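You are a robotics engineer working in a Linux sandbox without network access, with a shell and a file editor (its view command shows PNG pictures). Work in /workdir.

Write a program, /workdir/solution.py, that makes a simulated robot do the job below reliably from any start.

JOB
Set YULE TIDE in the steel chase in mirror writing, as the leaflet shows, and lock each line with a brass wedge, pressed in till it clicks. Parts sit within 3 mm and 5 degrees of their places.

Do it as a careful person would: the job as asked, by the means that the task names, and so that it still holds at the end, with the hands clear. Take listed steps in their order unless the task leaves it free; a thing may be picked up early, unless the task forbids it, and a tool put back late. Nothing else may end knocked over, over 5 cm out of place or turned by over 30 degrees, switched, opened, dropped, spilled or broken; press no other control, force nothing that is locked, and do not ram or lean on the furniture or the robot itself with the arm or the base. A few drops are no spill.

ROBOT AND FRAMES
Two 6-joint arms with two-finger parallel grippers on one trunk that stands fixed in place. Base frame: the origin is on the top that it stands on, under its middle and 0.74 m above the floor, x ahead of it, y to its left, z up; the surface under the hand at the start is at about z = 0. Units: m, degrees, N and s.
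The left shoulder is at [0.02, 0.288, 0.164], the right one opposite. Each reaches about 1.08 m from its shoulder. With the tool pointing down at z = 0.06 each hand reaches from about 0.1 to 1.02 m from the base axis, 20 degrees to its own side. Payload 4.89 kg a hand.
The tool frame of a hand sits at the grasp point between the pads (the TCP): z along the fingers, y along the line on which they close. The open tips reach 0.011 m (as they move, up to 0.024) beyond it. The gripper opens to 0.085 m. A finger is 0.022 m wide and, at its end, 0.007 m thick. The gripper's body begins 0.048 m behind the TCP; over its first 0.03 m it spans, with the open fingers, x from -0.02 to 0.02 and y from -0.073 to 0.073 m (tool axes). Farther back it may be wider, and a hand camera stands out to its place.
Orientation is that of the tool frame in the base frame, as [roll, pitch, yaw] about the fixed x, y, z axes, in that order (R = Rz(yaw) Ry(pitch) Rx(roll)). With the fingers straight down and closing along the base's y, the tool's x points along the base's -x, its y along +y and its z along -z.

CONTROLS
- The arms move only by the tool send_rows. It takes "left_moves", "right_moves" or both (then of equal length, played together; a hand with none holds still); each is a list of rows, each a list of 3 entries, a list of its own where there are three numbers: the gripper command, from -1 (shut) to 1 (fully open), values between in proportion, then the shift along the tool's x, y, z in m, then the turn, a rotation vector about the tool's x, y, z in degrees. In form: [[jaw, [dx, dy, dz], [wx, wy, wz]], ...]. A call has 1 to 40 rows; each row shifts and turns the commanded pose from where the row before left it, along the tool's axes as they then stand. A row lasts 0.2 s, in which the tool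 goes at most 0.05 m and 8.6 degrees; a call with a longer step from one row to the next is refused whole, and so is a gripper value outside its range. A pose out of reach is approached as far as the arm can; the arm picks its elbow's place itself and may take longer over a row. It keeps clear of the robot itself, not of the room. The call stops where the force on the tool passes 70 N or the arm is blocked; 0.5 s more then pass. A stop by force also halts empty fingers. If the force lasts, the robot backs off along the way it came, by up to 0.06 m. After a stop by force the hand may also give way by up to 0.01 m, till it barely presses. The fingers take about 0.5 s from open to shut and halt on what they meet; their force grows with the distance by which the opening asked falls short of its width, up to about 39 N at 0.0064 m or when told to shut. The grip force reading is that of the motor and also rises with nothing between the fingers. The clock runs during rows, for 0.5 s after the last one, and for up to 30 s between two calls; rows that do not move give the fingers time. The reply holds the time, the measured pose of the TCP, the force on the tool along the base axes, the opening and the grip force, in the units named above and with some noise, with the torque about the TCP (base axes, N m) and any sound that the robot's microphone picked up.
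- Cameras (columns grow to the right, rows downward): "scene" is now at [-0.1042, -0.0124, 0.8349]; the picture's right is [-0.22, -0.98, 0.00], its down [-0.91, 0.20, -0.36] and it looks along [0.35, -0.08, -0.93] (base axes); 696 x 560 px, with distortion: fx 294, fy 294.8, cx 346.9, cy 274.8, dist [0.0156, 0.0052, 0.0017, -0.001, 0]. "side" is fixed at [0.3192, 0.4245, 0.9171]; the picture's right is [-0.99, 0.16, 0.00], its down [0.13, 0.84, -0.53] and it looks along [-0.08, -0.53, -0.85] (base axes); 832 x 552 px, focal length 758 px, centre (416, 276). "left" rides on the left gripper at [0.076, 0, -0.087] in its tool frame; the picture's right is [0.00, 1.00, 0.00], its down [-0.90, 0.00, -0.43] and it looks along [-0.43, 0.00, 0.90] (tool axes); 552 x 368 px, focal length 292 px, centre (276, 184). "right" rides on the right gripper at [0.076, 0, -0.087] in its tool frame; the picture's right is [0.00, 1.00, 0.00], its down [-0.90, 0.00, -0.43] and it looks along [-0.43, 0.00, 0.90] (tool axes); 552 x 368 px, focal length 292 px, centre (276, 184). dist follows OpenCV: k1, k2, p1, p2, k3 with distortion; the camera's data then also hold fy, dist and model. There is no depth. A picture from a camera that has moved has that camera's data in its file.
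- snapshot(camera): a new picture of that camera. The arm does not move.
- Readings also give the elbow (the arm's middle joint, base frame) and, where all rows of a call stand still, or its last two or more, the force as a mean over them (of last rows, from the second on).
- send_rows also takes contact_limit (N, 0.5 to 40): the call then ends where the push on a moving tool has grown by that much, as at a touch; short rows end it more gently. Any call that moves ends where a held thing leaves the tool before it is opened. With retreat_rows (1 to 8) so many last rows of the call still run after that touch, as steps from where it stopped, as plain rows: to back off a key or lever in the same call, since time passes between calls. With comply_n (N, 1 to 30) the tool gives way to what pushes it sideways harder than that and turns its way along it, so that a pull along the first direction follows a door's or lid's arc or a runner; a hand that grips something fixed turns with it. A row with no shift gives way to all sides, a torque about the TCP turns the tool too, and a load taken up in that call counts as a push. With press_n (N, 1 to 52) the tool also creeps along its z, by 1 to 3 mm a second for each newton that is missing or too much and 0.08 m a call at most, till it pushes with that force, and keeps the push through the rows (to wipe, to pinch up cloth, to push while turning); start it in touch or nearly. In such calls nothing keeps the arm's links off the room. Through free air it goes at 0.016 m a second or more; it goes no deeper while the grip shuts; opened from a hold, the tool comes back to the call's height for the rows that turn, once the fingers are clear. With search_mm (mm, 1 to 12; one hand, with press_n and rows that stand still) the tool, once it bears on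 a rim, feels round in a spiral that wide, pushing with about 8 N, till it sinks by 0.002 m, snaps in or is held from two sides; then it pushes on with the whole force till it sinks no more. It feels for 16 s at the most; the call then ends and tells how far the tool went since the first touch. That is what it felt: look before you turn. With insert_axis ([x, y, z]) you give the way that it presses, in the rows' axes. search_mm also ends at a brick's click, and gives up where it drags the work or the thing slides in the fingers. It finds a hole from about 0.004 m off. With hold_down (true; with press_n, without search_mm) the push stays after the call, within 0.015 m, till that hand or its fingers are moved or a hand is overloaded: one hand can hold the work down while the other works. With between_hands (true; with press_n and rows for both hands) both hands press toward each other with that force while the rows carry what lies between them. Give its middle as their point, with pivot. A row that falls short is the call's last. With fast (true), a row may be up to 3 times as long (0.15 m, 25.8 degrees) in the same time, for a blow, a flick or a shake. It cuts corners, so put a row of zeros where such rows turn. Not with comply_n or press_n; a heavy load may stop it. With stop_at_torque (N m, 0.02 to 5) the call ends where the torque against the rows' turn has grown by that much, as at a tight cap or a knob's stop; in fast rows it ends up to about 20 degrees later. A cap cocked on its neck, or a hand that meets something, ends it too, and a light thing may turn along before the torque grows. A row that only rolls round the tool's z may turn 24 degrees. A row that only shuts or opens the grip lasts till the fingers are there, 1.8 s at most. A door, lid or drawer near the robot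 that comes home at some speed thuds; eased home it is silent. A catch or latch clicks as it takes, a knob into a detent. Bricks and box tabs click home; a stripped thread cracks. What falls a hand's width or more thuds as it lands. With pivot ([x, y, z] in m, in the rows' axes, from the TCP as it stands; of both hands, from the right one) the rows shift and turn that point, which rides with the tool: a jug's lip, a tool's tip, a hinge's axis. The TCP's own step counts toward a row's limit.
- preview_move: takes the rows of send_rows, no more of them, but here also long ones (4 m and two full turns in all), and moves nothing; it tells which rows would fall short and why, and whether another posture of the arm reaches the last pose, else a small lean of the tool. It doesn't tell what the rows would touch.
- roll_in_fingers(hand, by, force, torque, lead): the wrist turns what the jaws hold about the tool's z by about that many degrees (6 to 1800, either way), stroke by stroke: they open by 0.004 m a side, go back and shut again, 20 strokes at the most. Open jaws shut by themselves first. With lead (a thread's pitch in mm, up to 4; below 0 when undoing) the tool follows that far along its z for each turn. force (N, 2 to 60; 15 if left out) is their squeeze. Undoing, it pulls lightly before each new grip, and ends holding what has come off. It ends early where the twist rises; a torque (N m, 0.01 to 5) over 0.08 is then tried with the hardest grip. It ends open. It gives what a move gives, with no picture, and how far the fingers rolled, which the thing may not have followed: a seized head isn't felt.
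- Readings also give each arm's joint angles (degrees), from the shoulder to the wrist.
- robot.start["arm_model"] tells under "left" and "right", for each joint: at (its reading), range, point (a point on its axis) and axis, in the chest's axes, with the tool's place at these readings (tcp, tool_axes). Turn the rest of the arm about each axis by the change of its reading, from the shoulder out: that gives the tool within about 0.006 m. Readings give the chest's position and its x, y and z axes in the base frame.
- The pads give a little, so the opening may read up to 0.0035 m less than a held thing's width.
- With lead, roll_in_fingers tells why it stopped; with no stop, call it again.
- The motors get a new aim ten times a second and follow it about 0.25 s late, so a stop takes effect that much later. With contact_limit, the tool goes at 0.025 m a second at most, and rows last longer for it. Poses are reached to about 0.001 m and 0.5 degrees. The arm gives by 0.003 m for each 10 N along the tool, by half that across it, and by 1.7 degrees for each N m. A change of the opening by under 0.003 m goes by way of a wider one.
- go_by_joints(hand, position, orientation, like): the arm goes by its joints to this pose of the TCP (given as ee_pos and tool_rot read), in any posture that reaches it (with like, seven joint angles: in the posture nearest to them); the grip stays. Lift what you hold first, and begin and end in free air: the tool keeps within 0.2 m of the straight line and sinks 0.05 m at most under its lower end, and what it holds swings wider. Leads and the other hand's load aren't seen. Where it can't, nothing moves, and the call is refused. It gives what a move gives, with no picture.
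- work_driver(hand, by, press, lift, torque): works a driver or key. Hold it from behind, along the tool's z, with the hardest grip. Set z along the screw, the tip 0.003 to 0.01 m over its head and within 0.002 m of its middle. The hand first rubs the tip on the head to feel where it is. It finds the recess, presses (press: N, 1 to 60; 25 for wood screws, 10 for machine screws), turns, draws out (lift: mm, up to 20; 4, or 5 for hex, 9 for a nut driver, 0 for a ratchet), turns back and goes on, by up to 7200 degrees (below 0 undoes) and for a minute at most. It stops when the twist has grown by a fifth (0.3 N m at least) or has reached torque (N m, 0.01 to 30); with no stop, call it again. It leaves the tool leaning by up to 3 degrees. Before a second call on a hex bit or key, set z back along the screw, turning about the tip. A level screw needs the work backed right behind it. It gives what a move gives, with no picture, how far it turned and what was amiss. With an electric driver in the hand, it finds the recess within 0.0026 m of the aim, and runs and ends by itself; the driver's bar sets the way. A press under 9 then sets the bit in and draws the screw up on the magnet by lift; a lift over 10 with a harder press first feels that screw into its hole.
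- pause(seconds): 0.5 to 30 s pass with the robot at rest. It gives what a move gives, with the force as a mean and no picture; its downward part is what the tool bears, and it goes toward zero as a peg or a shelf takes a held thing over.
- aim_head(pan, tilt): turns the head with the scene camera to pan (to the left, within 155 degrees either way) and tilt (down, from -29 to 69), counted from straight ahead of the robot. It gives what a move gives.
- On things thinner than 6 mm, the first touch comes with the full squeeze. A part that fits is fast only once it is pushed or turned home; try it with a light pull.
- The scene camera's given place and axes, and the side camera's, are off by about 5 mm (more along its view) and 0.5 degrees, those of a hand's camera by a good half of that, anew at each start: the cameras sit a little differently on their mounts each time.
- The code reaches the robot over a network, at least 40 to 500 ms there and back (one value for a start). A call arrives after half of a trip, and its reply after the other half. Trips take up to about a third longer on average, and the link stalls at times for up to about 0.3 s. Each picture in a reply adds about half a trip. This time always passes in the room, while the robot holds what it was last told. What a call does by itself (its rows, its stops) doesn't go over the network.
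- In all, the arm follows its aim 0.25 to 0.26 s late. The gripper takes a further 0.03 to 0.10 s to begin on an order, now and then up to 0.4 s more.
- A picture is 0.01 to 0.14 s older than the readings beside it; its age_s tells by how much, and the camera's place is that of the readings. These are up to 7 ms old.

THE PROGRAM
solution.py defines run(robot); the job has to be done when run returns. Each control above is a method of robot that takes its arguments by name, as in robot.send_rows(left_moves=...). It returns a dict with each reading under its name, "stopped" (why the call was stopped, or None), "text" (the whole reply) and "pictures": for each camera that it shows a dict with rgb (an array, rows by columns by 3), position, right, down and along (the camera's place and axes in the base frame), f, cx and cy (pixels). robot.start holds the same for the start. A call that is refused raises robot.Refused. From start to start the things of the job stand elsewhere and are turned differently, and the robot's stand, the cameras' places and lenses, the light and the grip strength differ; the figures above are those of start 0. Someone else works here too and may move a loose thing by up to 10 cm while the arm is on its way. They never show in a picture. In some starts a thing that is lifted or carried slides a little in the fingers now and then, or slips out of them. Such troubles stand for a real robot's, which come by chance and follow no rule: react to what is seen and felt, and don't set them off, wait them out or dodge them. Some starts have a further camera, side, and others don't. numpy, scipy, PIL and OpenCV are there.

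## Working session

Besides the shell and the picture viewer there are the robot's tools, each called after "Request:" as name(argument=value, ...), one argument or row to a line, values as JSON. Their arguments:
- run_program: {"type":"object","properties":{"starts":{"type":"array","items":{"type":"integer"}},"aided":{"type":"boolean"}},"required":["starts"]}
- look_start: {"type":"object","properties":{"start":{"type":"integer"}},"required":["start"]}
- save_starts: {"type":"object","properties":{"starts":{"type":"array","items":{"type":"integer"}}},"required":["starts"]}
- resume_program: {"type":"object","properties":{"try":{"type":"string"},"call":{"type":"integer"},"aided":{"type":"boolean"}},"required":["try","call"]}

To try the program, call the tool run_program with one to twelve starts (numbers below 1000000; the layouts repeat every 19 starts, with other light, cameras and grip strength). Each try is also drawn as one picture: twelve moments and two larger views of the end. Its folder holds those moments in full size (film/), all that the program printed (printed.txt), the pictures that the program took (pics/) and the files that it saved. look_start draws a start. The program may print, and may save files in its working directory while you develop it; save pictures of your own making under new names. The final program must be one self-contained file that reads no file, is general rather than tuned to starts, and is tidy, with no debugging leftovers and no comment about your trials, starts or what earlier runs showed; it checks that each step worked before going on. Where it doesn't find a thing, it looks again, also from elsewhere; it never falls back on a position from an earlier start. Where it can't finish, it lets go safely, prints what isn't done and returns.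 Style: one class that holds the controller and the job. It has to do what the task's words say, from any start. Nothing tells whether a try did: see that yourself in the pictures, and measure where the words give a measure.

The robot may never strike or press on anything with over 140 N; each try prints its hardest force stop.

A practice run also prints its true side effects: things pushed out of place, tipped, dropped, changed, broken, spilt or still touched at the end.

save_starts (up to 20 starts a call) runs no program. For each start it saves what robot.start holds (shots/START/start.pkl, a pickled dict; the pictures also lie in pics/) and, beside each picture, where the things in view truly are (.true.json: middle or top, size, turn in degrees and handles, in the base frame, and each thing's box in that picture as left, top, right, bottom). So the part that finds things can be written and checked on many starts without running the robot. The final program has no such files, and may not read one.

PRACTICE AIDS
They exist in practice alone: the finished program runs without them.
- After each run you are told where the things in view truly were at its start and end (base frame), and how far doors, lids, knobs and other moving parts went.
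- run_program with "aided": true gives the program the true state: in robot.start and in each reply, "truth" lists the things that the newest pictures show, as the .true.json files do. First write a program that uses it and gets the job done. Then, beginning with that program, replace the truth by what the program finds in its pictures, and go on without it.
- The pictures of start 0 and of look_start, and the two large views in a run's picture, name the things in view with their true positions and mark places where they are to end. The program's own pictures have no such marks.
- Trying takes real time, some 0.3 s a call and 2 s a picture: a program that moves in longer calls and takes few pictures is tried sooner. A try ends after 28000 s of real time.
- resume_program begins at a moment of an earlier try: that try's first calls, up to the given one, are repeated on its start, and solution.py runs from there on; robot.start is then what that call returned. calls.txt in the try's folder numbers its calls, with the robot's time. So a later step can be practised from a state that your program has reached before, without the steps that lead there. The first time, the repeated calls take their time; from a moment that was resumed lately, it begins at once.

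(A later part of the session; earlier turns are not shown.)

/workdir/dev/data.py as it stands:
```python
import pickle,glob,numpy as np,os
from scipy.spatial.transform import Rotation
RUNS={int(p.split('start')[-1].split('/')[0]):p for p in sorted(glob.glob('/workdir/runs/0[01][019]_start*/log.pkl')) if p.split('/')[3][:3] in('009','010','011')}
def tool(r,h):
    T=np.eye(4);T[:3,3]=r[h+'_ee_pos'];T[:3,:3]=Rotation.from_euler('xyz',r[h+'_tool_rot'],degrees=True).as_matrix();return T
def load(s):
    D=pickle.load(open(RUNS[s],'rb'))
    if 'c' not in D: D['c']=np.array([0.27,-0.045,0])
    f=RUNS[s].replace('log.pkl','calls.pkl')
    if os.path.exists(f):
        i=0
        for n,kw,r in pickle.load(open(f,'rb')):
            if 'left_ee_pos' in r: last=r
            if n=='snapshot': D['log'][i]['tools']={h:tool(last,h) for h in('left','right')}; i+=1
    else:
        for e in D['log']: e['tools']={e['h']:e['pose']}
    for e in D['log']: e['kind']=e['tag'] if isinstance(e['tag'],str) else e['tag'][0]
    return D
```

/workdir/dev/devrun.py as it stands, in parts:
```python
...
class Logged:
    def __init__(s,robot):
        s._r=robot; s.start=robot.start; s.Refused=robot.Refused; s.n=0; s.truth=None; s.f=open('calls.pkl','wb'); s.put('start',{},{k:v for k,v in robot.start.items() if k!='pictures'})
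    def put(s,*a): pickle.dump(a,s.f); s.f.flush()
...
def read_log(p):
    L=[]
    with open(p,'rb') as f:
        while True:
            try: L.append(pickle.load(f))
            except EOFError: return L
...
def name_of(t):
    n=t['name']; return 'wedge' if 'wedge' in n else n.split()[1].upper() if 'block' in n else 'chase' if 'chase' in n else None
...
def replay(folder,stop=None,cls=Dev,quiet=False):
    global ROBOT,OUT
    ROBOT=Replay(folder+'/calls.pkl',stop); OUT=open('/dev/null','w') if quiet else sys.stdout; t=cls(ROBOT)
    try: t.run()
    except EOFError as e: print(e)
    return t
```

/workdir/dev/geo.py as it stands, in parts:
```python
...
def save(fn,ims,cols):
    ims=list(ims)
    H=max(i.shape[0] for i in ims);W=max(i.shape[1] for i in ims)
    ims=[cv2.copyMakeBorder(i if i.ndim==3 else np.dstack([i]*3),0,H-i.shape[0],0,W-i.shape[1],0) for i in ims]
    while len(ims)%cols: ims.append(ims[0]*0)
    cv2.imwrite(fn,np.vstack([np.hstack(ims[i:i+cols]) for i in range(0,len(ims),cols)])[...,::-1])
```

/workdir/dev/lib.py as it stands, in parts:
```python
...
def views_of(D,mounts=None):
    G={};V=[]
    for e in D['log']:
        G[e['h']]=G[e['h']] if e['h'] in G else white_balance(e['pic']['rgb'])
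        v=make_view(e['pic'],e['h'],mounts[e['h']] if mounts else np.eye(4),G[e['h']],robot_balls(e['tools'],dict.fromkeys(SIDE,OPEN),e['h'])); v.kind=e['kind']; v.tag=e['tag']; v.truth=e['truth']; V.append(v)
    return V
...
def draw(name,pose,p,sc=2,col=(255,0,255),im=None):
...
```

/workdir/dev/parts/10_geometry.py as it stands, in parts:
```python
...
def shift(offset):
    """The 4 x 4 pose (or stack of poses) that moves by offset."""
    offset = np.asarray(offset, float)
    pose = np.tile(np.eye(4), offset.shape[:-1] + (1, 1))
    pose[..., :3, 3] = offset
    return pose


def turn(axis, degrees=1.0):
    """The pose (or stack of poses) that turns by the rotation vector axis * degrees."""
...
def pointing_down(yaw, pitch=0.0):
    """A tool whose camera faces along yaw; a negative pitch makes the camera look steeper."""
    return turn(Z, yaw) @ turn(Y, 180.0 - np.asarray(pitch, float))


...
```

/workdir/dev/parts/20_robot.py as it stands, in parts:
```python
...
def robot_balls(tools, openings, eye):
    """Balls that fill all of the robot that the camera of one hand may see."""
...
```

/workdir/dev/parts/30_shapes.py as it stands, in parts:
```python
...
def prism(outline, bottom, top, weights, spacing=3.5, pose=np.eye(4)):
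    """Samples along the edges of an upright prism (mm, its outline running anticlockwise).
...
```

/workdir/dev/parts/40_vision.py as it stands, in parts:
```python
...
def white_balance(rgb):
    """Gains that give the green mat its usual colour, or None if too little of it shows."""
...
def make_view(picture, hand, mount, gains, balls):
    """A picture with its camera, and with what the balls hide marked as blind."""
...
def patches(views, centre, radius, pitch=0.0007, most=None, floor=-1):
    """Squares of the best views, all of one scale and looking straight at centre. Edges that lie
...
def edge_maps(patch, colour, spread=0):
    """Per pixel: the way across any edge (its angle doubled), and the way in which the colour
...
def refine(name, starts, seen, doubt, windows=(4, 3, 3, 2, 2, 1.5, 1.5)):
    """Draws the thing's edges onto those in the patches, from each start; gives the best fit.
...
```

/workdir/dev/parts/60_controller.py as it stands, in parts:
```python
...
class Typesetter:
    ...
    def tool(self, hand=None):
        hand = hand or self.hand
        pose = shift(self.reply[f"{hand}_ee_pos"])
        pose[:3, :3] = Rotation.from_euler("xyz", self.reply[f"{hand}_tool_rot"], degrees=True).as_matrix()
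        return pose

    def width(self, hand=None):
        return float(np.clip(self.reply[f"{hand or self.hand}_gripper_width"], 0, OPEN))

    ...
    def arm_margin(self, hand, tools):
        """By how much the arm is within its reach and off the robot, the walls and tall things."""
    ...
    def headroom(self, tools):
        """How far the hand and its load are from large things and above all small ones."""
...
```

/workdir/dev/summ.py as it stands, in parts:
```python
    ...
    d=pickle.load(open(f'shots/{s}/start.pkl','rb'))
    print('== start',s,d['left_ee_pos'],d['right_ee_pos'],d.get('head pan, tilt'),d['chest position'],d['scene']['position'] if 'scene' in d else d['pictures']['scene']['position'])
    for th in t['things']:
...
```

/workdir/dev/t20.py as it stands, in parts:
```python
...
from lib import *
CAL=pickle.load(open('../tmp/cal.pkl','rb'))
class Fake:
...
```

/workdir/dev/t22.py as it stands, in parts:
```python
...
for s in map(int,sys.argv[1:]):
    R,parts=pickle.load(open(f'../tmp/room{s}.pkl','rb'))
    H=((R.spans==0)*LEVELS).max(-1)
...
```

```bash
cd /workdir/runs/013*; ls; wc trace.txt; head -c 9000 trace.txt
```

```text
calls.pkl
calls.txt
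film
film.png
pics
printed.txt
room1.pkl
room2.pkl
room3.pkl
room4.pkl
solution.py
trace.txt
  176  2929 14759 trace.txt
[3]     look from [ 0.28 -0.12  0.41] -> None
[19]     look from [ 0.56 -0.14  0.41] -> None
[19]     look from [ 0.52 -0.42  0.41] -> None
[23]     look from [ 0.65 -0.47  0.37] -> None
[23]     look from [ 0.45 -0.54  0.37] -> None
[27]     look from [ 0.42 -0.26  0.29] -> None
[27]     look from [ 0.21 -0.28  0.29] -> None
[27]     look from [ 0.17 -0.09  0.29] -> None
[44]     look from [0.65 0.47 0.37] -> [0.61 0.43 0.41]
[101] SURVEY 1 cpu 30 chase [0.3195 0.005 ] -90.13 D(274,267 t0 q0.78) V(449,-226 t0 q0.78) T(479,94 t0 q0.83) P(280,155 t0 q0.79) E(466,-88 t0 q0.78) Y(349,172 t0 q0.83) E(220,148 t0 q0.73) L(410,145 t0 q0.78) F(369,-145 t0 q0.67) I(343,291 t0 q0.63) wedge(222,-141 t0 q0.51)
[111]   identify 2 Y t0 q0.96 sure [0.349 0.172 0.02 ] {} | true Y t0 err [-0.1  0.4 -0.5] dyaw -0.4
[111]   way Y left c0.5 SET lean0 ax1 sp14
[116]     pick_up Y q0.94 d [-0.1 -0.   0. ] [0. 0. 0.] 
[123] INSERT Y left clock 190
[127]     follow_chase chase q0.95 d [-0.6  0.3  0. ] [0.  0.  0.1] 
[127]     follow_held Y q0.79 d [-0.2 -0.4 -0.2] [0.1 0.1 0.2] | true Y t0 err [-0.1  0.7 -0.8] dyaw 0.0
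[127]     follow_held Y q0.79 d [-0.1 -0.5 -0.5] [-0.   0.9  0.2] | true Y t0 err [-0.1  0.6 -1.1] dyaw 0.0
[133]      feel False [-4.9  0.4 -0. ] [-0.  -0.1 -0.1] [-0.5, -0.6, 0.3] 
[135]      feel False [0.1 0.3 0.5] [ 0. -0.  0.] [-0.4, 1.2, 0.8] 
[142]     follow_chase chase q1.01 d [-0.2  0.3  0. ] [ 0.  0. -0.] 
[209]     look from [ 0.62 -0.44  0.37] -> None
[209]     look from [ 0.42 -0.51  0.37] -> None
[234] SURVEY 2 cpu 34 chase [0.3195 0.005 ] -90.13 D(273,267 t0 q0.79) V(449,-226 t0 q0.86) E(466,-89 t0 q0.79) T(479,94 t0 q0.83) P(279,155 t0 q0.80) U(151,-204 t0 q0.75) L(410,145 t0 q0.82) F(369,-145 t0 q0.75) E(220,148 t0 q0.71) I(343,291 t0 q0.64) wedge(223,-141 t5 q0.66) wedge(247,-234 t0 q0.52)
[242]   identify 2 U t0 q0.84 sure [ 0.15  -0.204  0.012] {} | true U t0 err [-1.5  0.4 -0.5] dyaw -0.3
[242]   way U right c10.3 shift lean10 ax1 sp14
[247]     pick_up U q0.78 d [-0.2 -0.1  0. ] [0.  0.  0.3] 
[257]     follow_held U q0.83 d [-0.1 -1.3 -0.3] [ 0.2  0.2 -0.1] | true U t0 err [-0.9  1.  -0.1] dyaw -0.3
[257]     follow_held U q0.85 d [-0.3 -1.3 -0.7] [ 0.2  0.4 -0.1] | true U t0 err [-0.8  1.2 -0.6] dyaw -0.3
[261]     follow_held U q0.70 d [-0.4 -1.3 -0.1] [ 0.   0.1 -0.2] | true U t0 err [-1.2  0.5 -0.5] dyaw -0.7
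[261]     follow_held U q0.72 d [-0.7 -1.4 -0.7] [ 0.   0.1 -0.1] | true U t0 err [-1.1  0.7 -1.1] dyaw -0.7
[265] LAID U [ 0.342 -0.222  0.02 ] t0 lean10
[274]   identify 2 U t0 q0.93 sure [ 0.341 -0.221  0.02 ] {} | true U t0 err [-0.8  0.7 -0.5] dyaw -0.3
[274]   way U right c0.2 SET lean0 ax1 sp14
[279]     pick_up U q0.85 d [-0.  0.  0.] [0.  0.  0.1] 
[286] INSERT U right clock 424
[290]     follow_chase chase q0.84 d [-0.2 -1.   0. ] [ 0.  0. -0.] 
[290]     follow_held U q0.70 d [-0.9 -1.7  0.1] [0.2 0.1 0. ] | true U t0 err [-1.2 -0.1 -0. ] dyaw -0.1
[290]     follow_held U q0.70 d [-1.5 -1.7 -0.6] [0.2 0.6 0. ] | true U t0 err [-1.2  0.5 -0.7] dyaw -0.0
[299]      feel False [-4.9  0.8  0.2] [ 0.2 -0.1  0. ] [0.6, -0.2, 0.7] 
[301]      feel False [0.3 0.4 0.8] [0.2 0.  0. ] [1.0, 1.2, -0.9] 
[308]     follow_chase chase q0.93 d [ 0.3 -0.9  0. ] [ 0.   0.  -0.1] 
[308]     is_seated Y q0.85 d [ 0.6 -1.5  0. ] [0.  0.  0.3] 
[321]   identify 2 L t0 q0.94 sure [0.41  0.145 0.02 ] {} | true L t0 err [-0.3  0.4 -0.5] dyaw -0.4
[321]   way L left c0.2 SET lean0 ax1 sp14
[326]     pick_up L q0.92 d [-0.   0.2  0. ] [0.  0.  0.2] 
[333] INSERT L left clock 485
[337]     follow_chase chase q0.76 d [0.2 0.3 0. ] [ 0.  0. -0.] 
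[337]     follow_held L q0.83 d [-0.2 -0.2 -0.4] [0.1 0.3 0.1] | true L t0 err [ 0.3  0.7 -0.5] dyaw 0.0
[337]     follow_held L q0.84 d [-1.  -0.1 -1.6] [0.1 0.4 0.1] | true L t0 err [ 0.4  1.5 -1.7] dyaw 0.0
[346]      feel False [-4.9  0.2  2.8] [ 0.  -0.3  0. ] [1.2, 1.5, -0.6] 
[348]      feel False [0.1 0.1 3.7] [ 0.1 -0.  -0.1] [1.2, 1.9, 0.4] 
[358]     follow_chase chase q0.89 d [ 0.8 -0.6  0. ] [ 0.  0. -0.] 
[358]     is_seated Y q0.77 d [ 1.2 -1.1  0. ] [0.  0.  0.5] 
[367]   identify 2 E t0 q0.90 sure [ 0.466 -0.088  0.02 ] {} | true E t0 err [-0.9 -0.1 -0.5] dyaw -0.3
[367]   way E right c0.4 SET lean0 ax1 sp14
[372]     pick_up E q0.91 d [-0.4  0.4  0. ] [0. 0. 0.] 
[379] INSERT E right clock 549
[383]     follow_chase chase q0.80 d [ 0.9 -1.3  0. ] [ 0.   0.  -0.2] 
[383]     follow_held E q0.69 d [-0.6 -1.5 -0.4] [ 0.1 -0.2  0. ] | true E t0 err [-1.3 -0.1 -0.6] dyaw -0.1
[383]     follow_held E q0.71 d [-1.4 -1.5 -1.6] [ 0.1 -0.8  0.1] | true E t0 err [-1.3  0.7 -1.8] dyaw -0.0
[392]      feel False [-4.6  0.2  0.1] [ 0.  -0.1  0. ] [0.3, 0.1, 0.1] 
[394]      feel False [ 0.5 -0.   1. ] [0.1 0.3 0. ] [0.0, 1.1, -0.6] 
[401]     follow_chase chase q0.91 d [ 0.3 -1.1  0. ] [0. 0. 0.] 
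[401]     is_seated Y q0.82 d [ 0.7 -1.7  0. ] [0.  0.  0.4] 
[401]     is_seated U q0.77 d [ 0.4 -1.5  0. ] [ 0.   0.  -0.3] 
[401]     is_seated E q0.80 d [ 0.2 -1.4  0. ] [ 0.   0.  -0.2] 
[410]   identify 2 wedge t5 q0.85 sure [ 0.222 -0.14   0.02 ] {} | true wedge t0 err [-0.7 -0.1  0.7] dyaw 0.3
[414]   identify 3 wedge t0 q0.91 sure [ 0.222 -0.14   0.018] {} | true wedge t0 err [-1.4 -0.4 -0.5] dyaw -0.1
[414]   way wedge right c0.5 SET lean0 ax1 sp14
[419]     pick_up wedge q0.44 d [-0.  -0.2  0. ] [ 0.   0.  -0.6] 
[426] INSERT wedge right clock 619
[430]     follow_chase chase q0.49 d [ 2.5 -0.7  0. ] [ 0.   0.  -0.1] 
[430] SETBACK the chase is not where it was
[432]     follow_held wedge q0.62 d [ 0.3 -0.2 -0.7] [-0.  -0.8  0. ] | true wedge t0 err [-0.3 -1.4 -0.7] dyaw -0.1
[432]     follow_held wedge q0.81 d [ 3.  -0.1 -4.3] [ 0.1 -2.4 -0. ] | true wedge t0 err [-0.2 -4.1 -4.4] dyaw -0.2
[436]     follow_held wedge q0.82 d [ 0.2 -0.3 -0. ] [-0.  -0.1  0. ] | true wedge t2 err [-0.3 -3.9 -5. ] dyaw -0.0
[436]     follow_held wedge q0.80 d [ 0.8 -0.2 -1. ] [ 0.   0.5 -0. ] | true wedge t2 err [-0.2 -4.6 -5.9] dyaw -0.0
[437] SETBACK something lies on the spot
[440]     follow_held wedge q0.82 d [ 0.2 -0.1  0. ] [-0.1 -0.1  0.1] | true wedge t2 err [-0.6 -4.  -4.1] dyaw 0.1
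[440]     follow_held wedge q0.83 d [ 0.8 -0.1 -0.8] [-0.1  0.7  0.1] | true wedge t2 err [-0.6 -4.6 -5. ] dyaw 0.0
[444]     follow_held wedge q0.54 d [ 0.2 -0.  -0.2] [ 0.1 -0.4 -0.2] | true wedge t3 err [ 0. -4. -5.] dyaw -0.3
[444]     follow_held wedge q0.64 d [ 0.7 -0.3  2.8] [-0.4 49.2  0.4] | true wedge t3 err [-0.2 -4.6 -2. ] dyaw 0.2
[448] LAID wedge [ 0.468 -0.078  0.018] t0 lean47
[459]   identify 2 I t90 q0.73 unsure [ 0.467 -0.068  0.016] {'wedge': 0.97} | true wedge t90 err [-1.1 -1.3 -1. ] dyaw 2.2
[463]   identify 3 wedge t90 q0.72 sure [ 0.467 -0.067  0.017] {'I': 0.9} | true wedge t90 err [-1.4 -0.2  0. ] dyaw 2.5
[467]   identify 4 wedge t90 q0.76 sure [ 0.466 -0.067  0.017] {} | true wedge t90 err [-1.6 -0.2  0. ] dyaw 2.3
[467]   way wedge right c14.6 shift lean40 ax1 sp14
[472]     pick_up wedge q0.66 d [ 0.  -0.3  0.2] [-0.  0.  0.] 
[480]     follow_held wedge q0.59 d [-0.2  0.  -0.4] [ 0.  -0.2 -0.1] | true wedge t90 err [-0.1 -0.8 -0.1] dyaw -15.5
[480]     follow_held wedge q0.89 d [ 3.9 -0.  -4.8] [  0.  -17.8  -0.3] | true wedge t90 err [-0.  -5.2 -4.2] dyaw -0.6
[484]     follow_held wedge q0.76 d [-0.9  0.   0.3] [ 0.  -0.1  0. ] | true wedge t18 err [ 0.5  0.9 -5.3] dyaw -0.1
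[484]     follow_held wedge q0.87 d [-2.1 -0.   0.6] [-0.   9.5  0.1] | true wedge t18 err [-0.1 -0.2 -5. ] dyaw -0.0
[488] LAID wedge [ 0.45  -0.114  0.018] t0 lean41
[497]   identify 2 wedge t0 q0.73 sure [ 0.449 -0.117  0.018] {} | true wedge t0 err [-0.5 -0.4 -0.5] dyaw 0.1
[497]   way wedge right c0.6 SET lean0 ax1 sp14
[502]     pick_up wedge q0.69 d [ 1.3 -0.4  0. ] [0.  0.  0.3] 
[509] INSERT wedge right clock 744
[513]     follow_chase chase q0.52 d [ 1.8 -1.2  0. ] [ 0.   0.  -0.2] 
[513]     follow_held wedge q0.59 d [ 0.4 -0.6 -0.7] [ 0.  -0.7 -0.1] | true wedge t0 err [-0.4 -1.3 -0.4] dyaw -0.4
[513]     follow_held wedge q0.77 d [ 4.  -0.2 -5.2] [ 0.2 -2.3 -0.2] | true wedge t0 err [-0.  -5.  -4.9] dyaw -0.5
[522]      feel False [-0.2 -0.7  4.6] [ 0.1 -0.   0.2] [-0.3, -0.6, 0.4] 
[523] stopped: stopped in row 3 (right hand): it sank and bears again, or is held from two sides; the commanded pose is now t
[523] text: heard: snap
[523]      search False [ 2.8  1.2 -5.3] [ 0.7 -0.8  0.1] [0.3, -0.5, -0.2] stopped in row 3 (right hand): it sank and bears again, or is held from two sides; the com
[529]      press True [-5.4  0.4 33.4]  [-2.7, -3.8, 14.3] 
[539]     follow_chase chase q0.84 d [-2.2  1.6  0. ] [0.  0.  0.3] 
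[539]     is_seated L q0.58 d [-0.3 -0.3  0. ] [ 0.   0.  -1.1] 
[636] SURVEY 3 cpu 17 chase [0.3199 0.0054] -90.00 V(449,-226 t0 q0.81) D(274,267 t0 q0.77) F(369,-145 t0 q0.83) T(474,14 t0 q0.83) P(280,155 t0 q0.73) E(220,148 t0 q0.69) I(343,291 t0 q0.62) wedge(246,-234 t0 q0.51)
[646]   identify 2 T t0 q0.93 sure [0.473 0.013 0.02 ] {} | true T t0 err [-0.7 -0.6 -0.5] 
```

```bash
cd /workdir/runs/013*; tail -c 5900 trace.txt; cat printed.txt | tail -5; head -30 calls.txt
```

```text
.69) I(343,291 t0 q0.62) wedge(246,-234 t0 q0.51)
[646]   identify 2 T t0 q0.93 sure [0.473 0.013 0.02 ] {} | true T t0 err [-0.7 -0.6 -0.5] dyaw -0.6
[646]   way T left c2.0 SET lean0 ax1 sp14
[651]     pick_up T q0.94 d [ 0.8 -0.5  0. ] [0.  0.  0.3] 
[656] INSERT T left clock 945
[660]     follow_chase chase q0.48 d [-0.7 -0.2  0. ] [0.  0.  0.1] 
[660] SETBACK the chase is not where it was
[662]     follow_held T q0.77 d [-0.2  0.  -0.3] [0.2 0.1 0.2] | true T t1 err [ 0.1  1.1 -0.5] dyaw 0.2
[662]     follow_held T q0.79 d [-0.9  0.1 -1.3] [ 0.2 -0.3  0.1] | true T t1 err [ 0.2  1.8 -1.5] dyaw 0.1
[666]     follow_held T q0.80 d [-0.3 -0.2 -0. ] [ 0.1 -0.   0.1] | true T t1 err [ 0.1  0.9 -1.4] dyaw 0.3
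[666]     follow_held T q0.81 d [-0.8 -0.2 -0.7] [ 0.1 -2.   0.1] | true T t1 err [ 0.3  1.3 -2.1] dyaw 0.3
[670] LAID T [ 0.468 -0.024  0.02 ] t0 lean0
[681]   identify 2 T t0 q0.89 sure [ 0.467 -0.025  0.02 ] {} | true T t0 err [-0.6 -0.5 -0.5] dyaw 0.2
[681]   way T right c0.3 SET lean0 ax1 sp14
[686]     pick_up T q0.97 d [ 0.9 -0.4  0. ] [ 0.   0.  -0.2] 
[690] INSERT T right clock 996
[694]     follow_chase chase q0.72 d [ 0.8 -0.6  0. ] [ 0.   0.  -0.2] 
[694]     follow_held T q0.78 d [ 0.4 -0.7 -0.5] [ 0.1  0.4 -0.1] | true T t0 err [-0.7 -0.4 -0.6] dyaw -0.3
[694]     follow_held T q0.84 d [ 1.4 -0.6 -1.8] [0.  1.1 0. ] | true T t0 err [-0.6 -1.4 -1.9] dyaw -0.2
[703]      feel False [-4.3  1.   9.5] [ 0.  -0.1  0.2] [-0.4, -0.8, 0.1] 
[704] stopped: stopped in row 3 (right hand): it sank and bears again, or is held from two sides; the commanded pose is now t
[704]      search False [-4.1  0.3 -0.1] [ 0.  -0.2  0.1] [0.3, -0.5, 0.2] stopped in row 3 (right hand): it sank and bears again, or is held from two sides; the com
[706]      feel False [1.  0.4 0.6] [ 0.  -0.1  0.1] [-0.8, 0.8, -0.2] 
[715]     follow_chase chase q0.77 d [ 0.1 -0.1  0. ] [ 0.   0.  -0.1] 
[715]     is_seated L q0.58 d [ 0.1 -0.5  0. ] [ 0.   0.  -0.9] 
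[748]     look from [0.67 0.51 0.37] -> None
[748]     look from [0.47 0.58 0.37] -> None
[805] SURVEY 4 cpu 24 chase [0.3199 0.0054] -90.00 V(449,-226 t0 q0.86) D(274,267 t0 q0.76) P(280,155 t0 q0.75) E(220,148 t0 q0.73) F(369,-145 t0 q0.76) I(343,291 t0 q0.60) wedge(246,-234 t0 q0.54) I(355,-303 t125 q0.48)
[817]   identify 2 I t0 q0.83 sure [0.343 0.292 0.02 ] {} | true I t0 err [-0.4  0.5 -0.5] dyaw 0.7
[817]   way I left c10.1 shift lean0 ax0 sp14
[822]     pick_up I q0.75 d [-0.5  0.4  0. ] [ 0.   0.  -0.5] 
[831]     follow_held I q0.62 d [ 0.1 -0.4  0.2] [ 0.  -0.  -0.1] | true I t1 err [ 0.2  0.6 -0.8] dyaw -0.3
[831]     follow_held I q0.63 d [ 0.1 -1.3 -0.8] [-0.6 -0.  -0.1] | true I t1 err [ 0.3  1.5 -1.7] dyaw -0.3
[835]     follow_held I q0.67 d [ 0.1 -0.3  0. ] [ 0.2 -0.1 -0.1] | true I t1 err [-0.1  1.  -1.2] dyaw -0.3
[835]     follow_held I q0.70 d [ 0.  -0.6 -0.5] [ 1.3 -0.1 -0.1] | true I t1 err [-0.1  1.3 -1.7] dyaw -0.3
[839] LAID I [0.36  0.246 0.02 ] t0 lean0
[848]   identify 2 I t0 q0.88 sure [0.359 0.247 0.02 ] {} | true I t0 err [-0.6  0.6 -0.5] dyaw 0.0
[848]   way I left c0.3 SET lean0 ax1 sp14
[853]     pick_up I q0.72 d [-0.2  0.4  0. ] [0.  0.  0.4] 
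[860] INSERT I left clock 1231
[864]     follow_chase chase q0.66 d [-0.3 -0.   0. ] [ 0.  0. -0.] 
[864]     follow_held I q0.29 d [-0.  -0.3 -0.4] [ 0.2 -0.  -0.1] | true I t0 err [-0.1 -0.2 -0.5] dyaw -0.2
[864]     follow_held I q0.65 d [-1.  -0.   3.8] [ 0.2 47.5 -0.2] | true I t0 err [0.3 0.8 3.7] dyaw -0.3
[869]      feel False [-5.3 -0.1 16.4] [ 0.1  0.  -0. ] [1.2, 0.7, 0.6] 
[869] SETBACK something is in the I's way
[872]     follow_held I q0.59 d [-0.3 -0.   0.5] [ 0.  -0.2 -0. ] | true I t48 err [0. 4. 2.] dyaw 0.0
[872]     follow_held I q0.76 d [-1.6 -0.  -0.4] [ 0.   9.8 -0. ] | true I t48 err [0.  5.3 1.1] dyaw -0.0
[876]     follow_held I q0.92 d [ 0.2  0.  -1.1] [ 0.  -0.1  0. ] | true I t32 err [-0.1  1.6  4.8] dyaw 20.1
[876]     follow_held I q0.80 d [ 0.7  0.  -0.2] [ 0.  -9.4  0.1] | true I t32 err [-0.1  0.6  4.3] dyaw 1.2
[878] SETBACK something lies on the spot
[881]     follow_held I q0.91 d [-0.   0.  -1.3] [-0.  0.  0.] | true I t32 err [0.2 1.3 5. ] dyaw -51.9
[881]     follow_held I q0.79 d [-0.5 -0.  -0.4] [ 0.1 -9.6  0.1] | true I t32 err [0.2 0.4 5.5] dyaw -0.9
[885]     follow_held I q0.91 d [-0.1 -0.  -0.9] [-0.   0.1 -0. ] | true I t33 err [0.4 1.2 5.3] dyaw 22.1
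[885]     follow_held I q0.79 d [-1. -0.  0.] [-0.  -9.5  0. ] | true I t33 err [-0.   0.4  6.2] dyaw -0.2
[887] SETBACK something lies on the spot
[890]     follow_held I q0.89 d [ 0.  -0.  -1.2] [-0. -0. -0.] | true I t33 err [0.2 0.4 5.6] dyaw 47.4
[890]     follow_held I q0.77 d [-0.5 -0.  -0.2] [-0.1 -9.6  0. ] | true I t33 err [-0.3 -0.4  6.1] dyaw -0.1
[894]     follow_held I q0.93 d [-0.1  0.  -0.9] [ 0.   0.1 -0. ] | true I t33 err [0.5 0.3 5.7] dyaw 18.5
[894]     follow_held I q0.79 d [-1.2 -0.  -0. ] [-0.  -9.6  0.1] | true I t33 err [ 0.1 -0.5  6.8] dyaw -0.1
[896] SETBACK something lies on the spot
[899]     follow_held I q0.95 d [-0. -0. -1.] [-0.1  0.  -0. ] | true I t33 err [0.6 1.1 5.7] dyaw 37.8
[899]     follow_held I q0.80 d [-0.6 -0.  -0.1] [-0.2 -9.4  0. ] | true I t33 err [0.1 0.3 6.3] dyaw -0.2
[903]     follow_held I q0.95 d [-0. -0. -1.] [-0.  0. -0.] | true I t33 err [0.2 0.5 5.3] dyaw 29.4
[903]     follow_held I q0.79 d [-0.7 -0.  -0. ] [-0.1 -9.6  0. ] | true I t33 err [-0.3 -0.3  5.9] dyaw -0.1
[905] SETBACK something lies on the spot
[908]     follow_held I q0.96 d [-0.   0.  -0.9] [ 0.  0. -0.] | true I t33 err [0.9 1.1 5.2] dyaw 26.0
[908]     follow_held I q0.80 d [-0.8 -0.  -0. ] [-0.  -9.8  0. ] | true I t33 err [0.4 0.3 5.9] dyaw -0.2
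[912]     follow_held I q0.93 d [-0.1 -0.  -0.9] [ 0.   0.1 -0. ] | true I t33 err [0.9 1.  5. ] dyaw 22.3
[912]     follow_held I q0.80 d [-1. -0.  0.] [-0.  -9.5  0. ] | true I t33 err [0.5 0.2 5.9] dyaw -0.2
  File "/workdir/dev/sol.py", line 1243, in put_down
    raise RuntimeError("something lies on the spot")
RuntimeError: something lies on the spot

calls 914 clock 1350.8 real 1718 cpu 194
1 1.1 s send_rows
2 1.2 s preview_move
3 2.6 s send_rows
4 4.6 s preview_move
5 7.0 s send_rows
6 8.1 s pause
7 8.2 s snapshot
8 8.9 s preview_move
9 13.9 s send_rows
10 15.1 s pause
11 15.2 s snapshot
12 15.6 s preview_move
13 22.5 s send_rows
14 23.4 s send_rows
15 24.5 s pause
16 24.6 s snapshot
17 25.0 s preview_move
18 25.8 s send_rows
19 29.3 s send_rows
20 31.2 s preview_move
21 36.7 s send_rows
22 37.8 s pause
23 37.9 s snapshot
24 38.2 s preview_move
25 43.6 s send_rows
26 44.8 s pause
27 44.9 s snapshot
28 46.4 s preview_move
29 48.6 s send_rows
30 50.1 s send_rows
```

```bash
cd /workdir/dev; cat geo.py | head -30; cat > t23.py <<'E'
from lib import *
from devrun import read_log
L=read_log(sys.argv[1]+'/calls.pkl'); ims=[]
for n in map(int,sys.argv[2:]):
    m,k,r=L[n]; assert m=='snapshot',(n,m)
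    im=r['pictures'][k['camera']]['rgb'].copy(); cv2.putText(im,str(n),(5,20),0,0.7,(255,255,0),2); ims.append(im)
while len(ims)%3: ims.append(0*ims[0])
from PIL import Image
Image.fromarray(np.vstack([np.hstack(ims[i:i+3]) for i in range(0,len(ims),3)])).save('../tmp/m.png')
E
python t23.py ../runs/013_start14 116 127 430 480 660 864
```

```text
import numpy as np, cv2, pickle
from scipy.spatial.transform import Rotation as Rot
np.set_printoptions(suppress=True, precision=4, linewidth=160)
def camRt(pic,corr=None):
    R=np.column_stack([pic['right'],pic['down'],pic['along']]); U,_,Vt=np.linalg.svd(R); R=U@Vt
    t=np.array(pic['position'],float)
    if corr is not None:
        t=t+R@corr[:3]; R=R@Rot.from_rotvec(corr[3:6]).as_matrix()
    return R,t
def proj(pic,P,corr=None):
    R,t=camRt(pic,corr); q=(P-t)@R
    f=pic['f']*(1+corr[6]) if corr is not None and len(corr)>6 else pic['f']
    return np.stack([q[...,0]/q[...,2]*f+pic['cx']-.5,q[...,1]/q[...,2]*f+pic['cy']-.5],-1)
def rect(pic,c,u,v,half,res,corr=None):
    a=np.arange(-half[0],half[0],res)+res/2;b=np.arange(-half[1],half[1],res)+res/2
    P=np.array(c)+a[None,:,None]*np.array(u)+b[:,None,None]*np.array(v)
    uv=proj(pic,P,corr).astype(np.float32)
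    return cv2.remap(pic['rgb'],uv[...,0],uv[...,1],cv2.INTER_CUBIC)
def save(fn,ims,cols):
    ims=list(ims)
    H=max(i.shape[0] for i in ims);W=max(i.shape[1] for i in ims)
    ims=[cv2.copyMakeBorder(i if i.ndim==3 else np.dstack([i]*3),0,H-i.shape[0],0,W-i.shape[1],0) for i in ims]
    while len(ims)%cols: ims.append(ims[0]*0)
    cv2.imwrite(fn,np.vstack([np.hstack(ims[i:i+cols]) for i in range(0,len(ims),cols)])[...,::-1])
```

View /workdir/tmp/m.png

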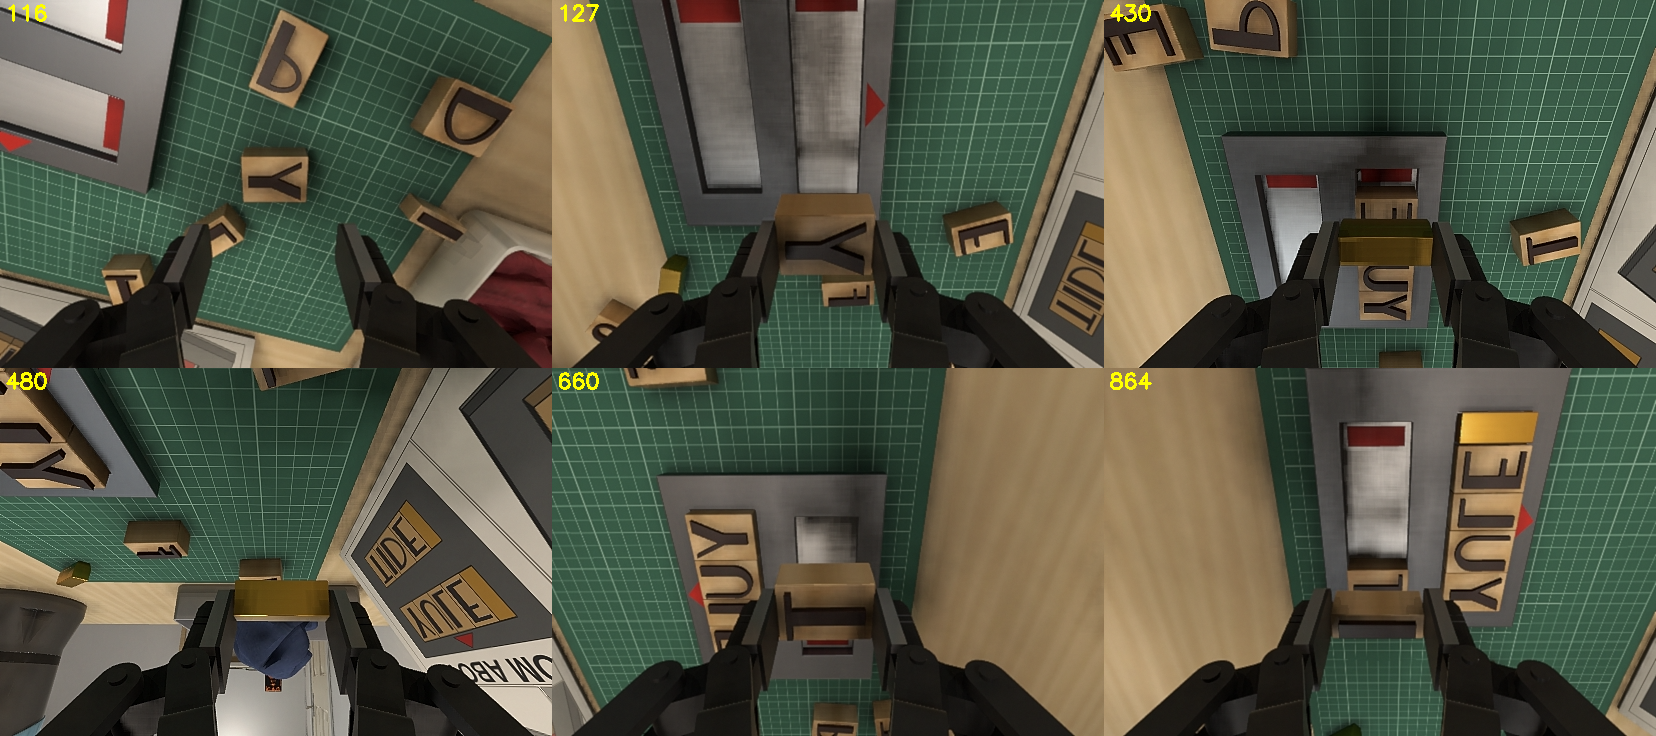

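```bash
cd /workdir/dev; cat > t24.py <<'E'
from lib import *
import devrun
L=devrun.read_log('../runs/013_start14/calls.pkl')
for h in SIDE: print(h,L[0][2][h+'_ee_pos'],L[0][2][h+'_tool_rot'])
for i in range(1,6): print(L[i][0],list(L[i][1]),L[i][2].get('right_ee_pos'),L[i][2].get('left_ee_pos'))
t=devrun.replay('../runs/013_start14',4,quiet=True)
print(t.hand,t.parks,t.aims)
for h in SIDE:
  t.hand=h
  for y in np.arange(0.45, 0.2, -0.03):
    pose = shift([0.42, SIDE[h] * y, PARK_HEIGHT]) @ pointing_down(0)
    print(h,round(y,2),t.arm_margin(h,pose).round(3),t.headroom(pose).round(3))
  print(t.arm_margin(h,t.aims[h]),t.headroom(t.aims[h]))
E
python t24.py
```

```text
left [0.5209, 0.3033, 0.3279] [-180.0, 0.0, -180.0]
right [0.6197, -0.0816, 0.2646] [-180.0, 0.0, -180.0]
send_rows ['right_moves'] [0.6183, -0.0824, 0.3093] [0.5209, 0.3033, 0.3279]
preview_move ['left_moves'] None None
send_rows ['left_moves'] [0.6185, -0.0824, 0.3094] [0.4204, 0.3025, 0.3096]
preview_move ['left_moves'] None None
send_rows ['left_moves'] [0.6184, -0.0825, 0.3093] [0.3313, 0.0843, 0.3097]
end of log
left {'left': array([[-1.    , -0.    ,  0.0004,  0.4204],
       [-0.    ,  1.    , -0.    ,  0.3025],
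       [-0.0004, -0.    , -1.    ,  0.3096],
       [ 0.    ,  0.    ,  0.    ,  1.    ]]), 'right': array([[-1.    , -0.    ,  0.    ,  0.6183],
       [-0.    ,  1.    , -0.    , -0.0824],
       [ 0.    , -0.    , -1.    ,  0.3093],
       [ 0.    ,  0.    ,  0.    ,  1.    ]])} {'left': array([[-1.    , -0.    ,  0.0004,  0.4204],
       [-0.    ,  1.    , -0.    ,  0.3025],
       [-0.0004, -0.    , -1.    ,  0.3096],
       [ 0.    ,  0.    ,  0.    ,  1.    ]]), 'right': array([[-1.    , -0.    ,  0.    ,  0.6183],
       [-0.    ,  1.    , -0.    , -0.0824],
       [ 0.    , -0.    , -1.    ,  0.3093],
       [ 0.    ,  0.    ,  0.    ,  1.    ]])}
left 0.45 -0.076 -0.004
left 0.42 -0.058 0.025
left 0.39 -0.04 0.029
left 0.36 -0.022 0.029
left 0.33 -0.002 0.029
left 0.3 0.018 0.029
left 0.27 0.036 0.029
left 0.24 0.028 0.029
left 0.21 0.023 0.029
0.01627303511658356 0.028581053018569946
right 0.45 -0.076 -0.004
right 0.42 -0.058 0.025
right 0.39 -0.04 0.029
right 0.36 -0.022 0.029
right 0.33 -0.002 0.029
right 0.3 0.018 0.029
right 0.27 0.036 0.029
right 0.24 0.028 0.029
right 0.21 0.023 0.029
-0.05529999999999997 -0.043299999999999964
```

```bash
cd /workdir/dev; cat > t25.py <<'E'
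from lib import *
import devrun
R='../runs/013_start14'
L=devrun.read_log(R+'/calls.pkl'); room,loose,chase,mounts=pickle.load(open(R+'/room1.pkl','rb'))
def tool(r,h):
    T=np.eye(4);T[:3,3]=r[h+'_ee_pos'];T[:3,:3]=Rotation.from_euler('xyz',r[h+'_tool_rot'],degrees=True).as_matrix();return T
ims=[]
for n,name in((127,'Y'),(430,WEDGE),(513,WEDGE),(660,'T'),(864,'I'),(337,'L')):
    m,k,r=L[n]; h=k['camera']; last=L[n-1][2]
    balls=robot_balls({g:tool(last,g) for g in SIDE},{g:last[g+'_gripper_width'] for g in SIDE},h)
    v=make_view(r['pictures'][h],h,mounts[h],white_balance(r['pictures'][h]['rgb']),balls)
    t=min((t for t in r['truth'] if name_of(t)==name),key=lambda t:norm(t['centre']-tool(last,h)[:3,3]))
    print(t,last[h+'_gripper_width'])
    pose=shift(t['centre'])@turn(Z,t['yaw'])
    p=patches([v],pose[:3,3],0.04,0.0005)[0]
    ims.append(draw(name,pose,p,3))
save('../tmp/m.png',ims,3)
E
python t25.py
```

```text
{'name': 'letter y block', 'centre': [0.353, -0.041, 0.096], 'size': [0.032, 0.042, 0.023], 'yaw': -90.0, 'tilt': 0, 'foot_top_z': [0.084, 0.107]} 0.0422
{'name': 'brass wedge', 'centre': [0.352, 0.063, 0.09], 'size': [0.016, 0.042, 0.019], 'yaw': 90.0, 'tilt': 0, 'foot_top_z': [0.08, 0.1]} 0.0417
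{'name': 'brass wedge', 'centre': [0.35, 0.063, 0.092], 'size': [0.016, 0.042, 0.019], 'yaw': 90.0, 'tilt': 0, 'foot_top_z': [0.083, 0.102]} 0.0416
{'name': 'letter t block', 'centre': [0.286, -0.039, 0.095], 'size': [0.03, 0.042, 0.023], 'yaw': -90.0, 'tilt': 1, 'foot_top_z': [0.083, 0.107]} 0.0417
{'name': 'letter i block', 'centre': [0.287, -0.016, 0.094], 'size': [0.014, 0.042, 0.023], 'yaw': 90.0, 'tilt': 0, 'foot_top_z': [0.083, 0.106]} 0.042
{'name': 'letter l block', 'centre': [0.352, 0.018, 0.092], 'size': [0.024, 0.042, 0.023], 'yaw': -90.0, 'tilt': 0, 'foot_top_z': [0.08, 0.104]} 0.0418
```

View /workdir/tmp/m.png

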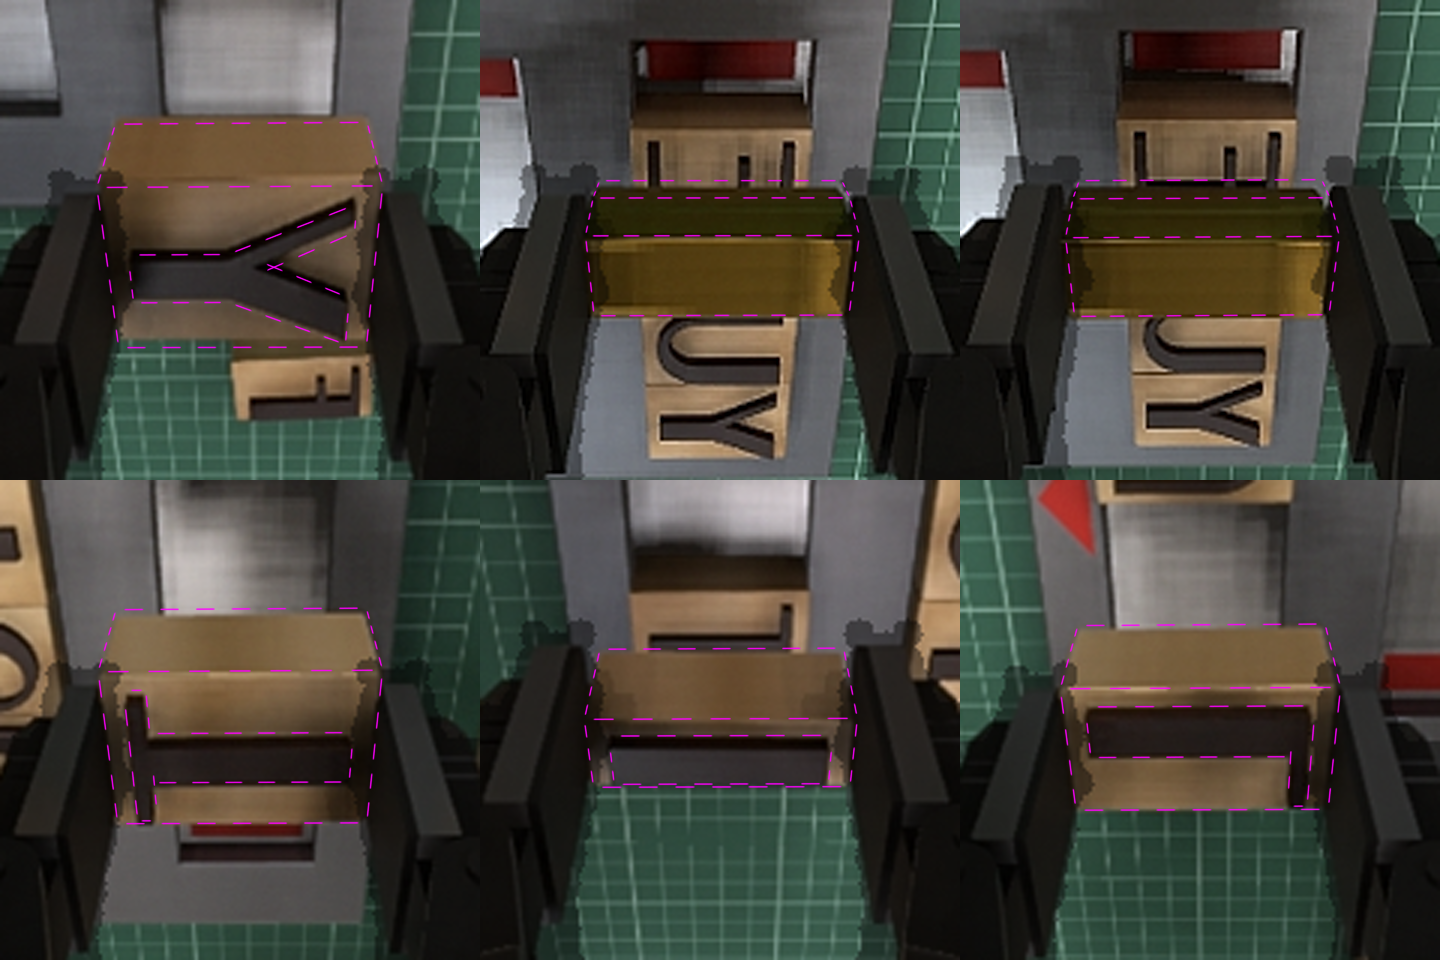

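```bash
df -h /workdir | tail -1; du -sh /workdir/runs/013* /workdir/runs; ls /workdir/runs/013*/pics | head -5; ls /workdir/runs/013*/pics | wc -l; free -m | head -2
```

```text
/dev/vda        252G  3.3G   78G   5% /
191M	/workdir/runs/013_start14
1.4G	/workdir/runs
000_left.json
000_left.png
000_right.json
000_right.png
000_scene.json
324
               total        used        free      shared  buff/cache   available
Mem:            3987         343        3326          13         541        3643
```

```bash
cd /workdir/dev; cat > t26.py <<'E'
# fit the wedge's profile on close views
from lib import *
CAL=pickle.load(open('../tmp/cal.pkl','rb'))
cases=[]
for s in (1,2,3,4,5,6,8,9,10,13,16):
    D=load(s); V=views_of(D,CAL[s][1]); R,parts=pickle.load(open(f'../tmp/room{s}.pkl','rb'))
    for p in parts:
        if p.name==WEDGE and p.quality>0.5:
            W=[v for v in V if v.kind=='close' and norm(v.camera[:3,3]-p.pose[:3,3])<0.22]
            seen=patches(W,p.pose[:3,3],0.04,most=4)
            if len(seen)>=2:
                for q in seen: edge_maps(q,'brass'); q.view=None
                cases.append((p.pose,seen))
print(len(cases))
def score(b,k,w,L,top):
    prof=np.array([(b,-9.5),(w,k),(w,top),(-w,top),(-w,k),(-b,-9.5)])
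    SHAPES[WEDGE].edges=prism(prof,-L,L,(0.6,0.5,0.6),5,turn(X,90))
    f=[refine(WEDGE,p[None],seen,(0.002,0.002,0.001,1,1,3)) for p,seen in cases]
    return np.mean([x.quality for x in f])
x=[6,-1,8,20.8,9.5]; best=score(*x); print(x,best)
for it in range(3):
    for i,st in enumerate((0.5,2,0.3,0.3,0.5)):
        for sg in(1,-1):
            while True:
                y=list(x); y[i]+=sg*st/(1+it//2); v=score(*y)
                if v>best: best,x=v,y
                else: break
    print(np.round(x,2),best)
E
python t26.py
```

```text
21
[6, -1, 8, 20.8, 9.5] 0.7070536860268811
[ 3.  -3.   8.  20.5  9. ] 0.7413562677107682
[ 0.5 -3.   8.  20.5  9.5] 0.7449631640389507
[ 0.5  -3.    8.   20.65  9.25] 0.7459942322693365
```

```bash
cd /workdir/dev; cat > t25.py <<'E'
from lib import *
import devrun
R='../runs/013_start14'
L=devrun.read_log(R+'/calls.pkl'); room,loose,chase,mounts=pickle.load(open(R+'/room1.pkl','rb'))
def tool(r,h):
    T=np.eye(4);T[:3,3]=r[h+'_ee_pos'];T[:3,:3]=Rotation.from_euler('xyz',r[h+'_tool_rot'],degrees=True).as_matrix();return T
ims=[]
for n in (410,414,419,459,463,467,484,497):
    m,k,r=L[n]; h=k['camera']; last=L[n-1][2]
    v=make_view(r['pictures'][h],h,mounts[h],white_balance(r['pictures'][h]['rgb']),np.zeros((0,4)))
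    t=min((t for t in r['truth'] if name_of(t)==WEDGE),key=lambda t:norm(t['centre']-tool(last,h)[:3,3]))
    p=patches([v],np.array(t['centre']),0.03,0.0005)[0]
    ims.append(np.uint8(255*(draw(None,None,p,3)/255)**0.6))
save('../tmp/m.png',ims,4)
E
python t25.py
```

```text
(no output)
```

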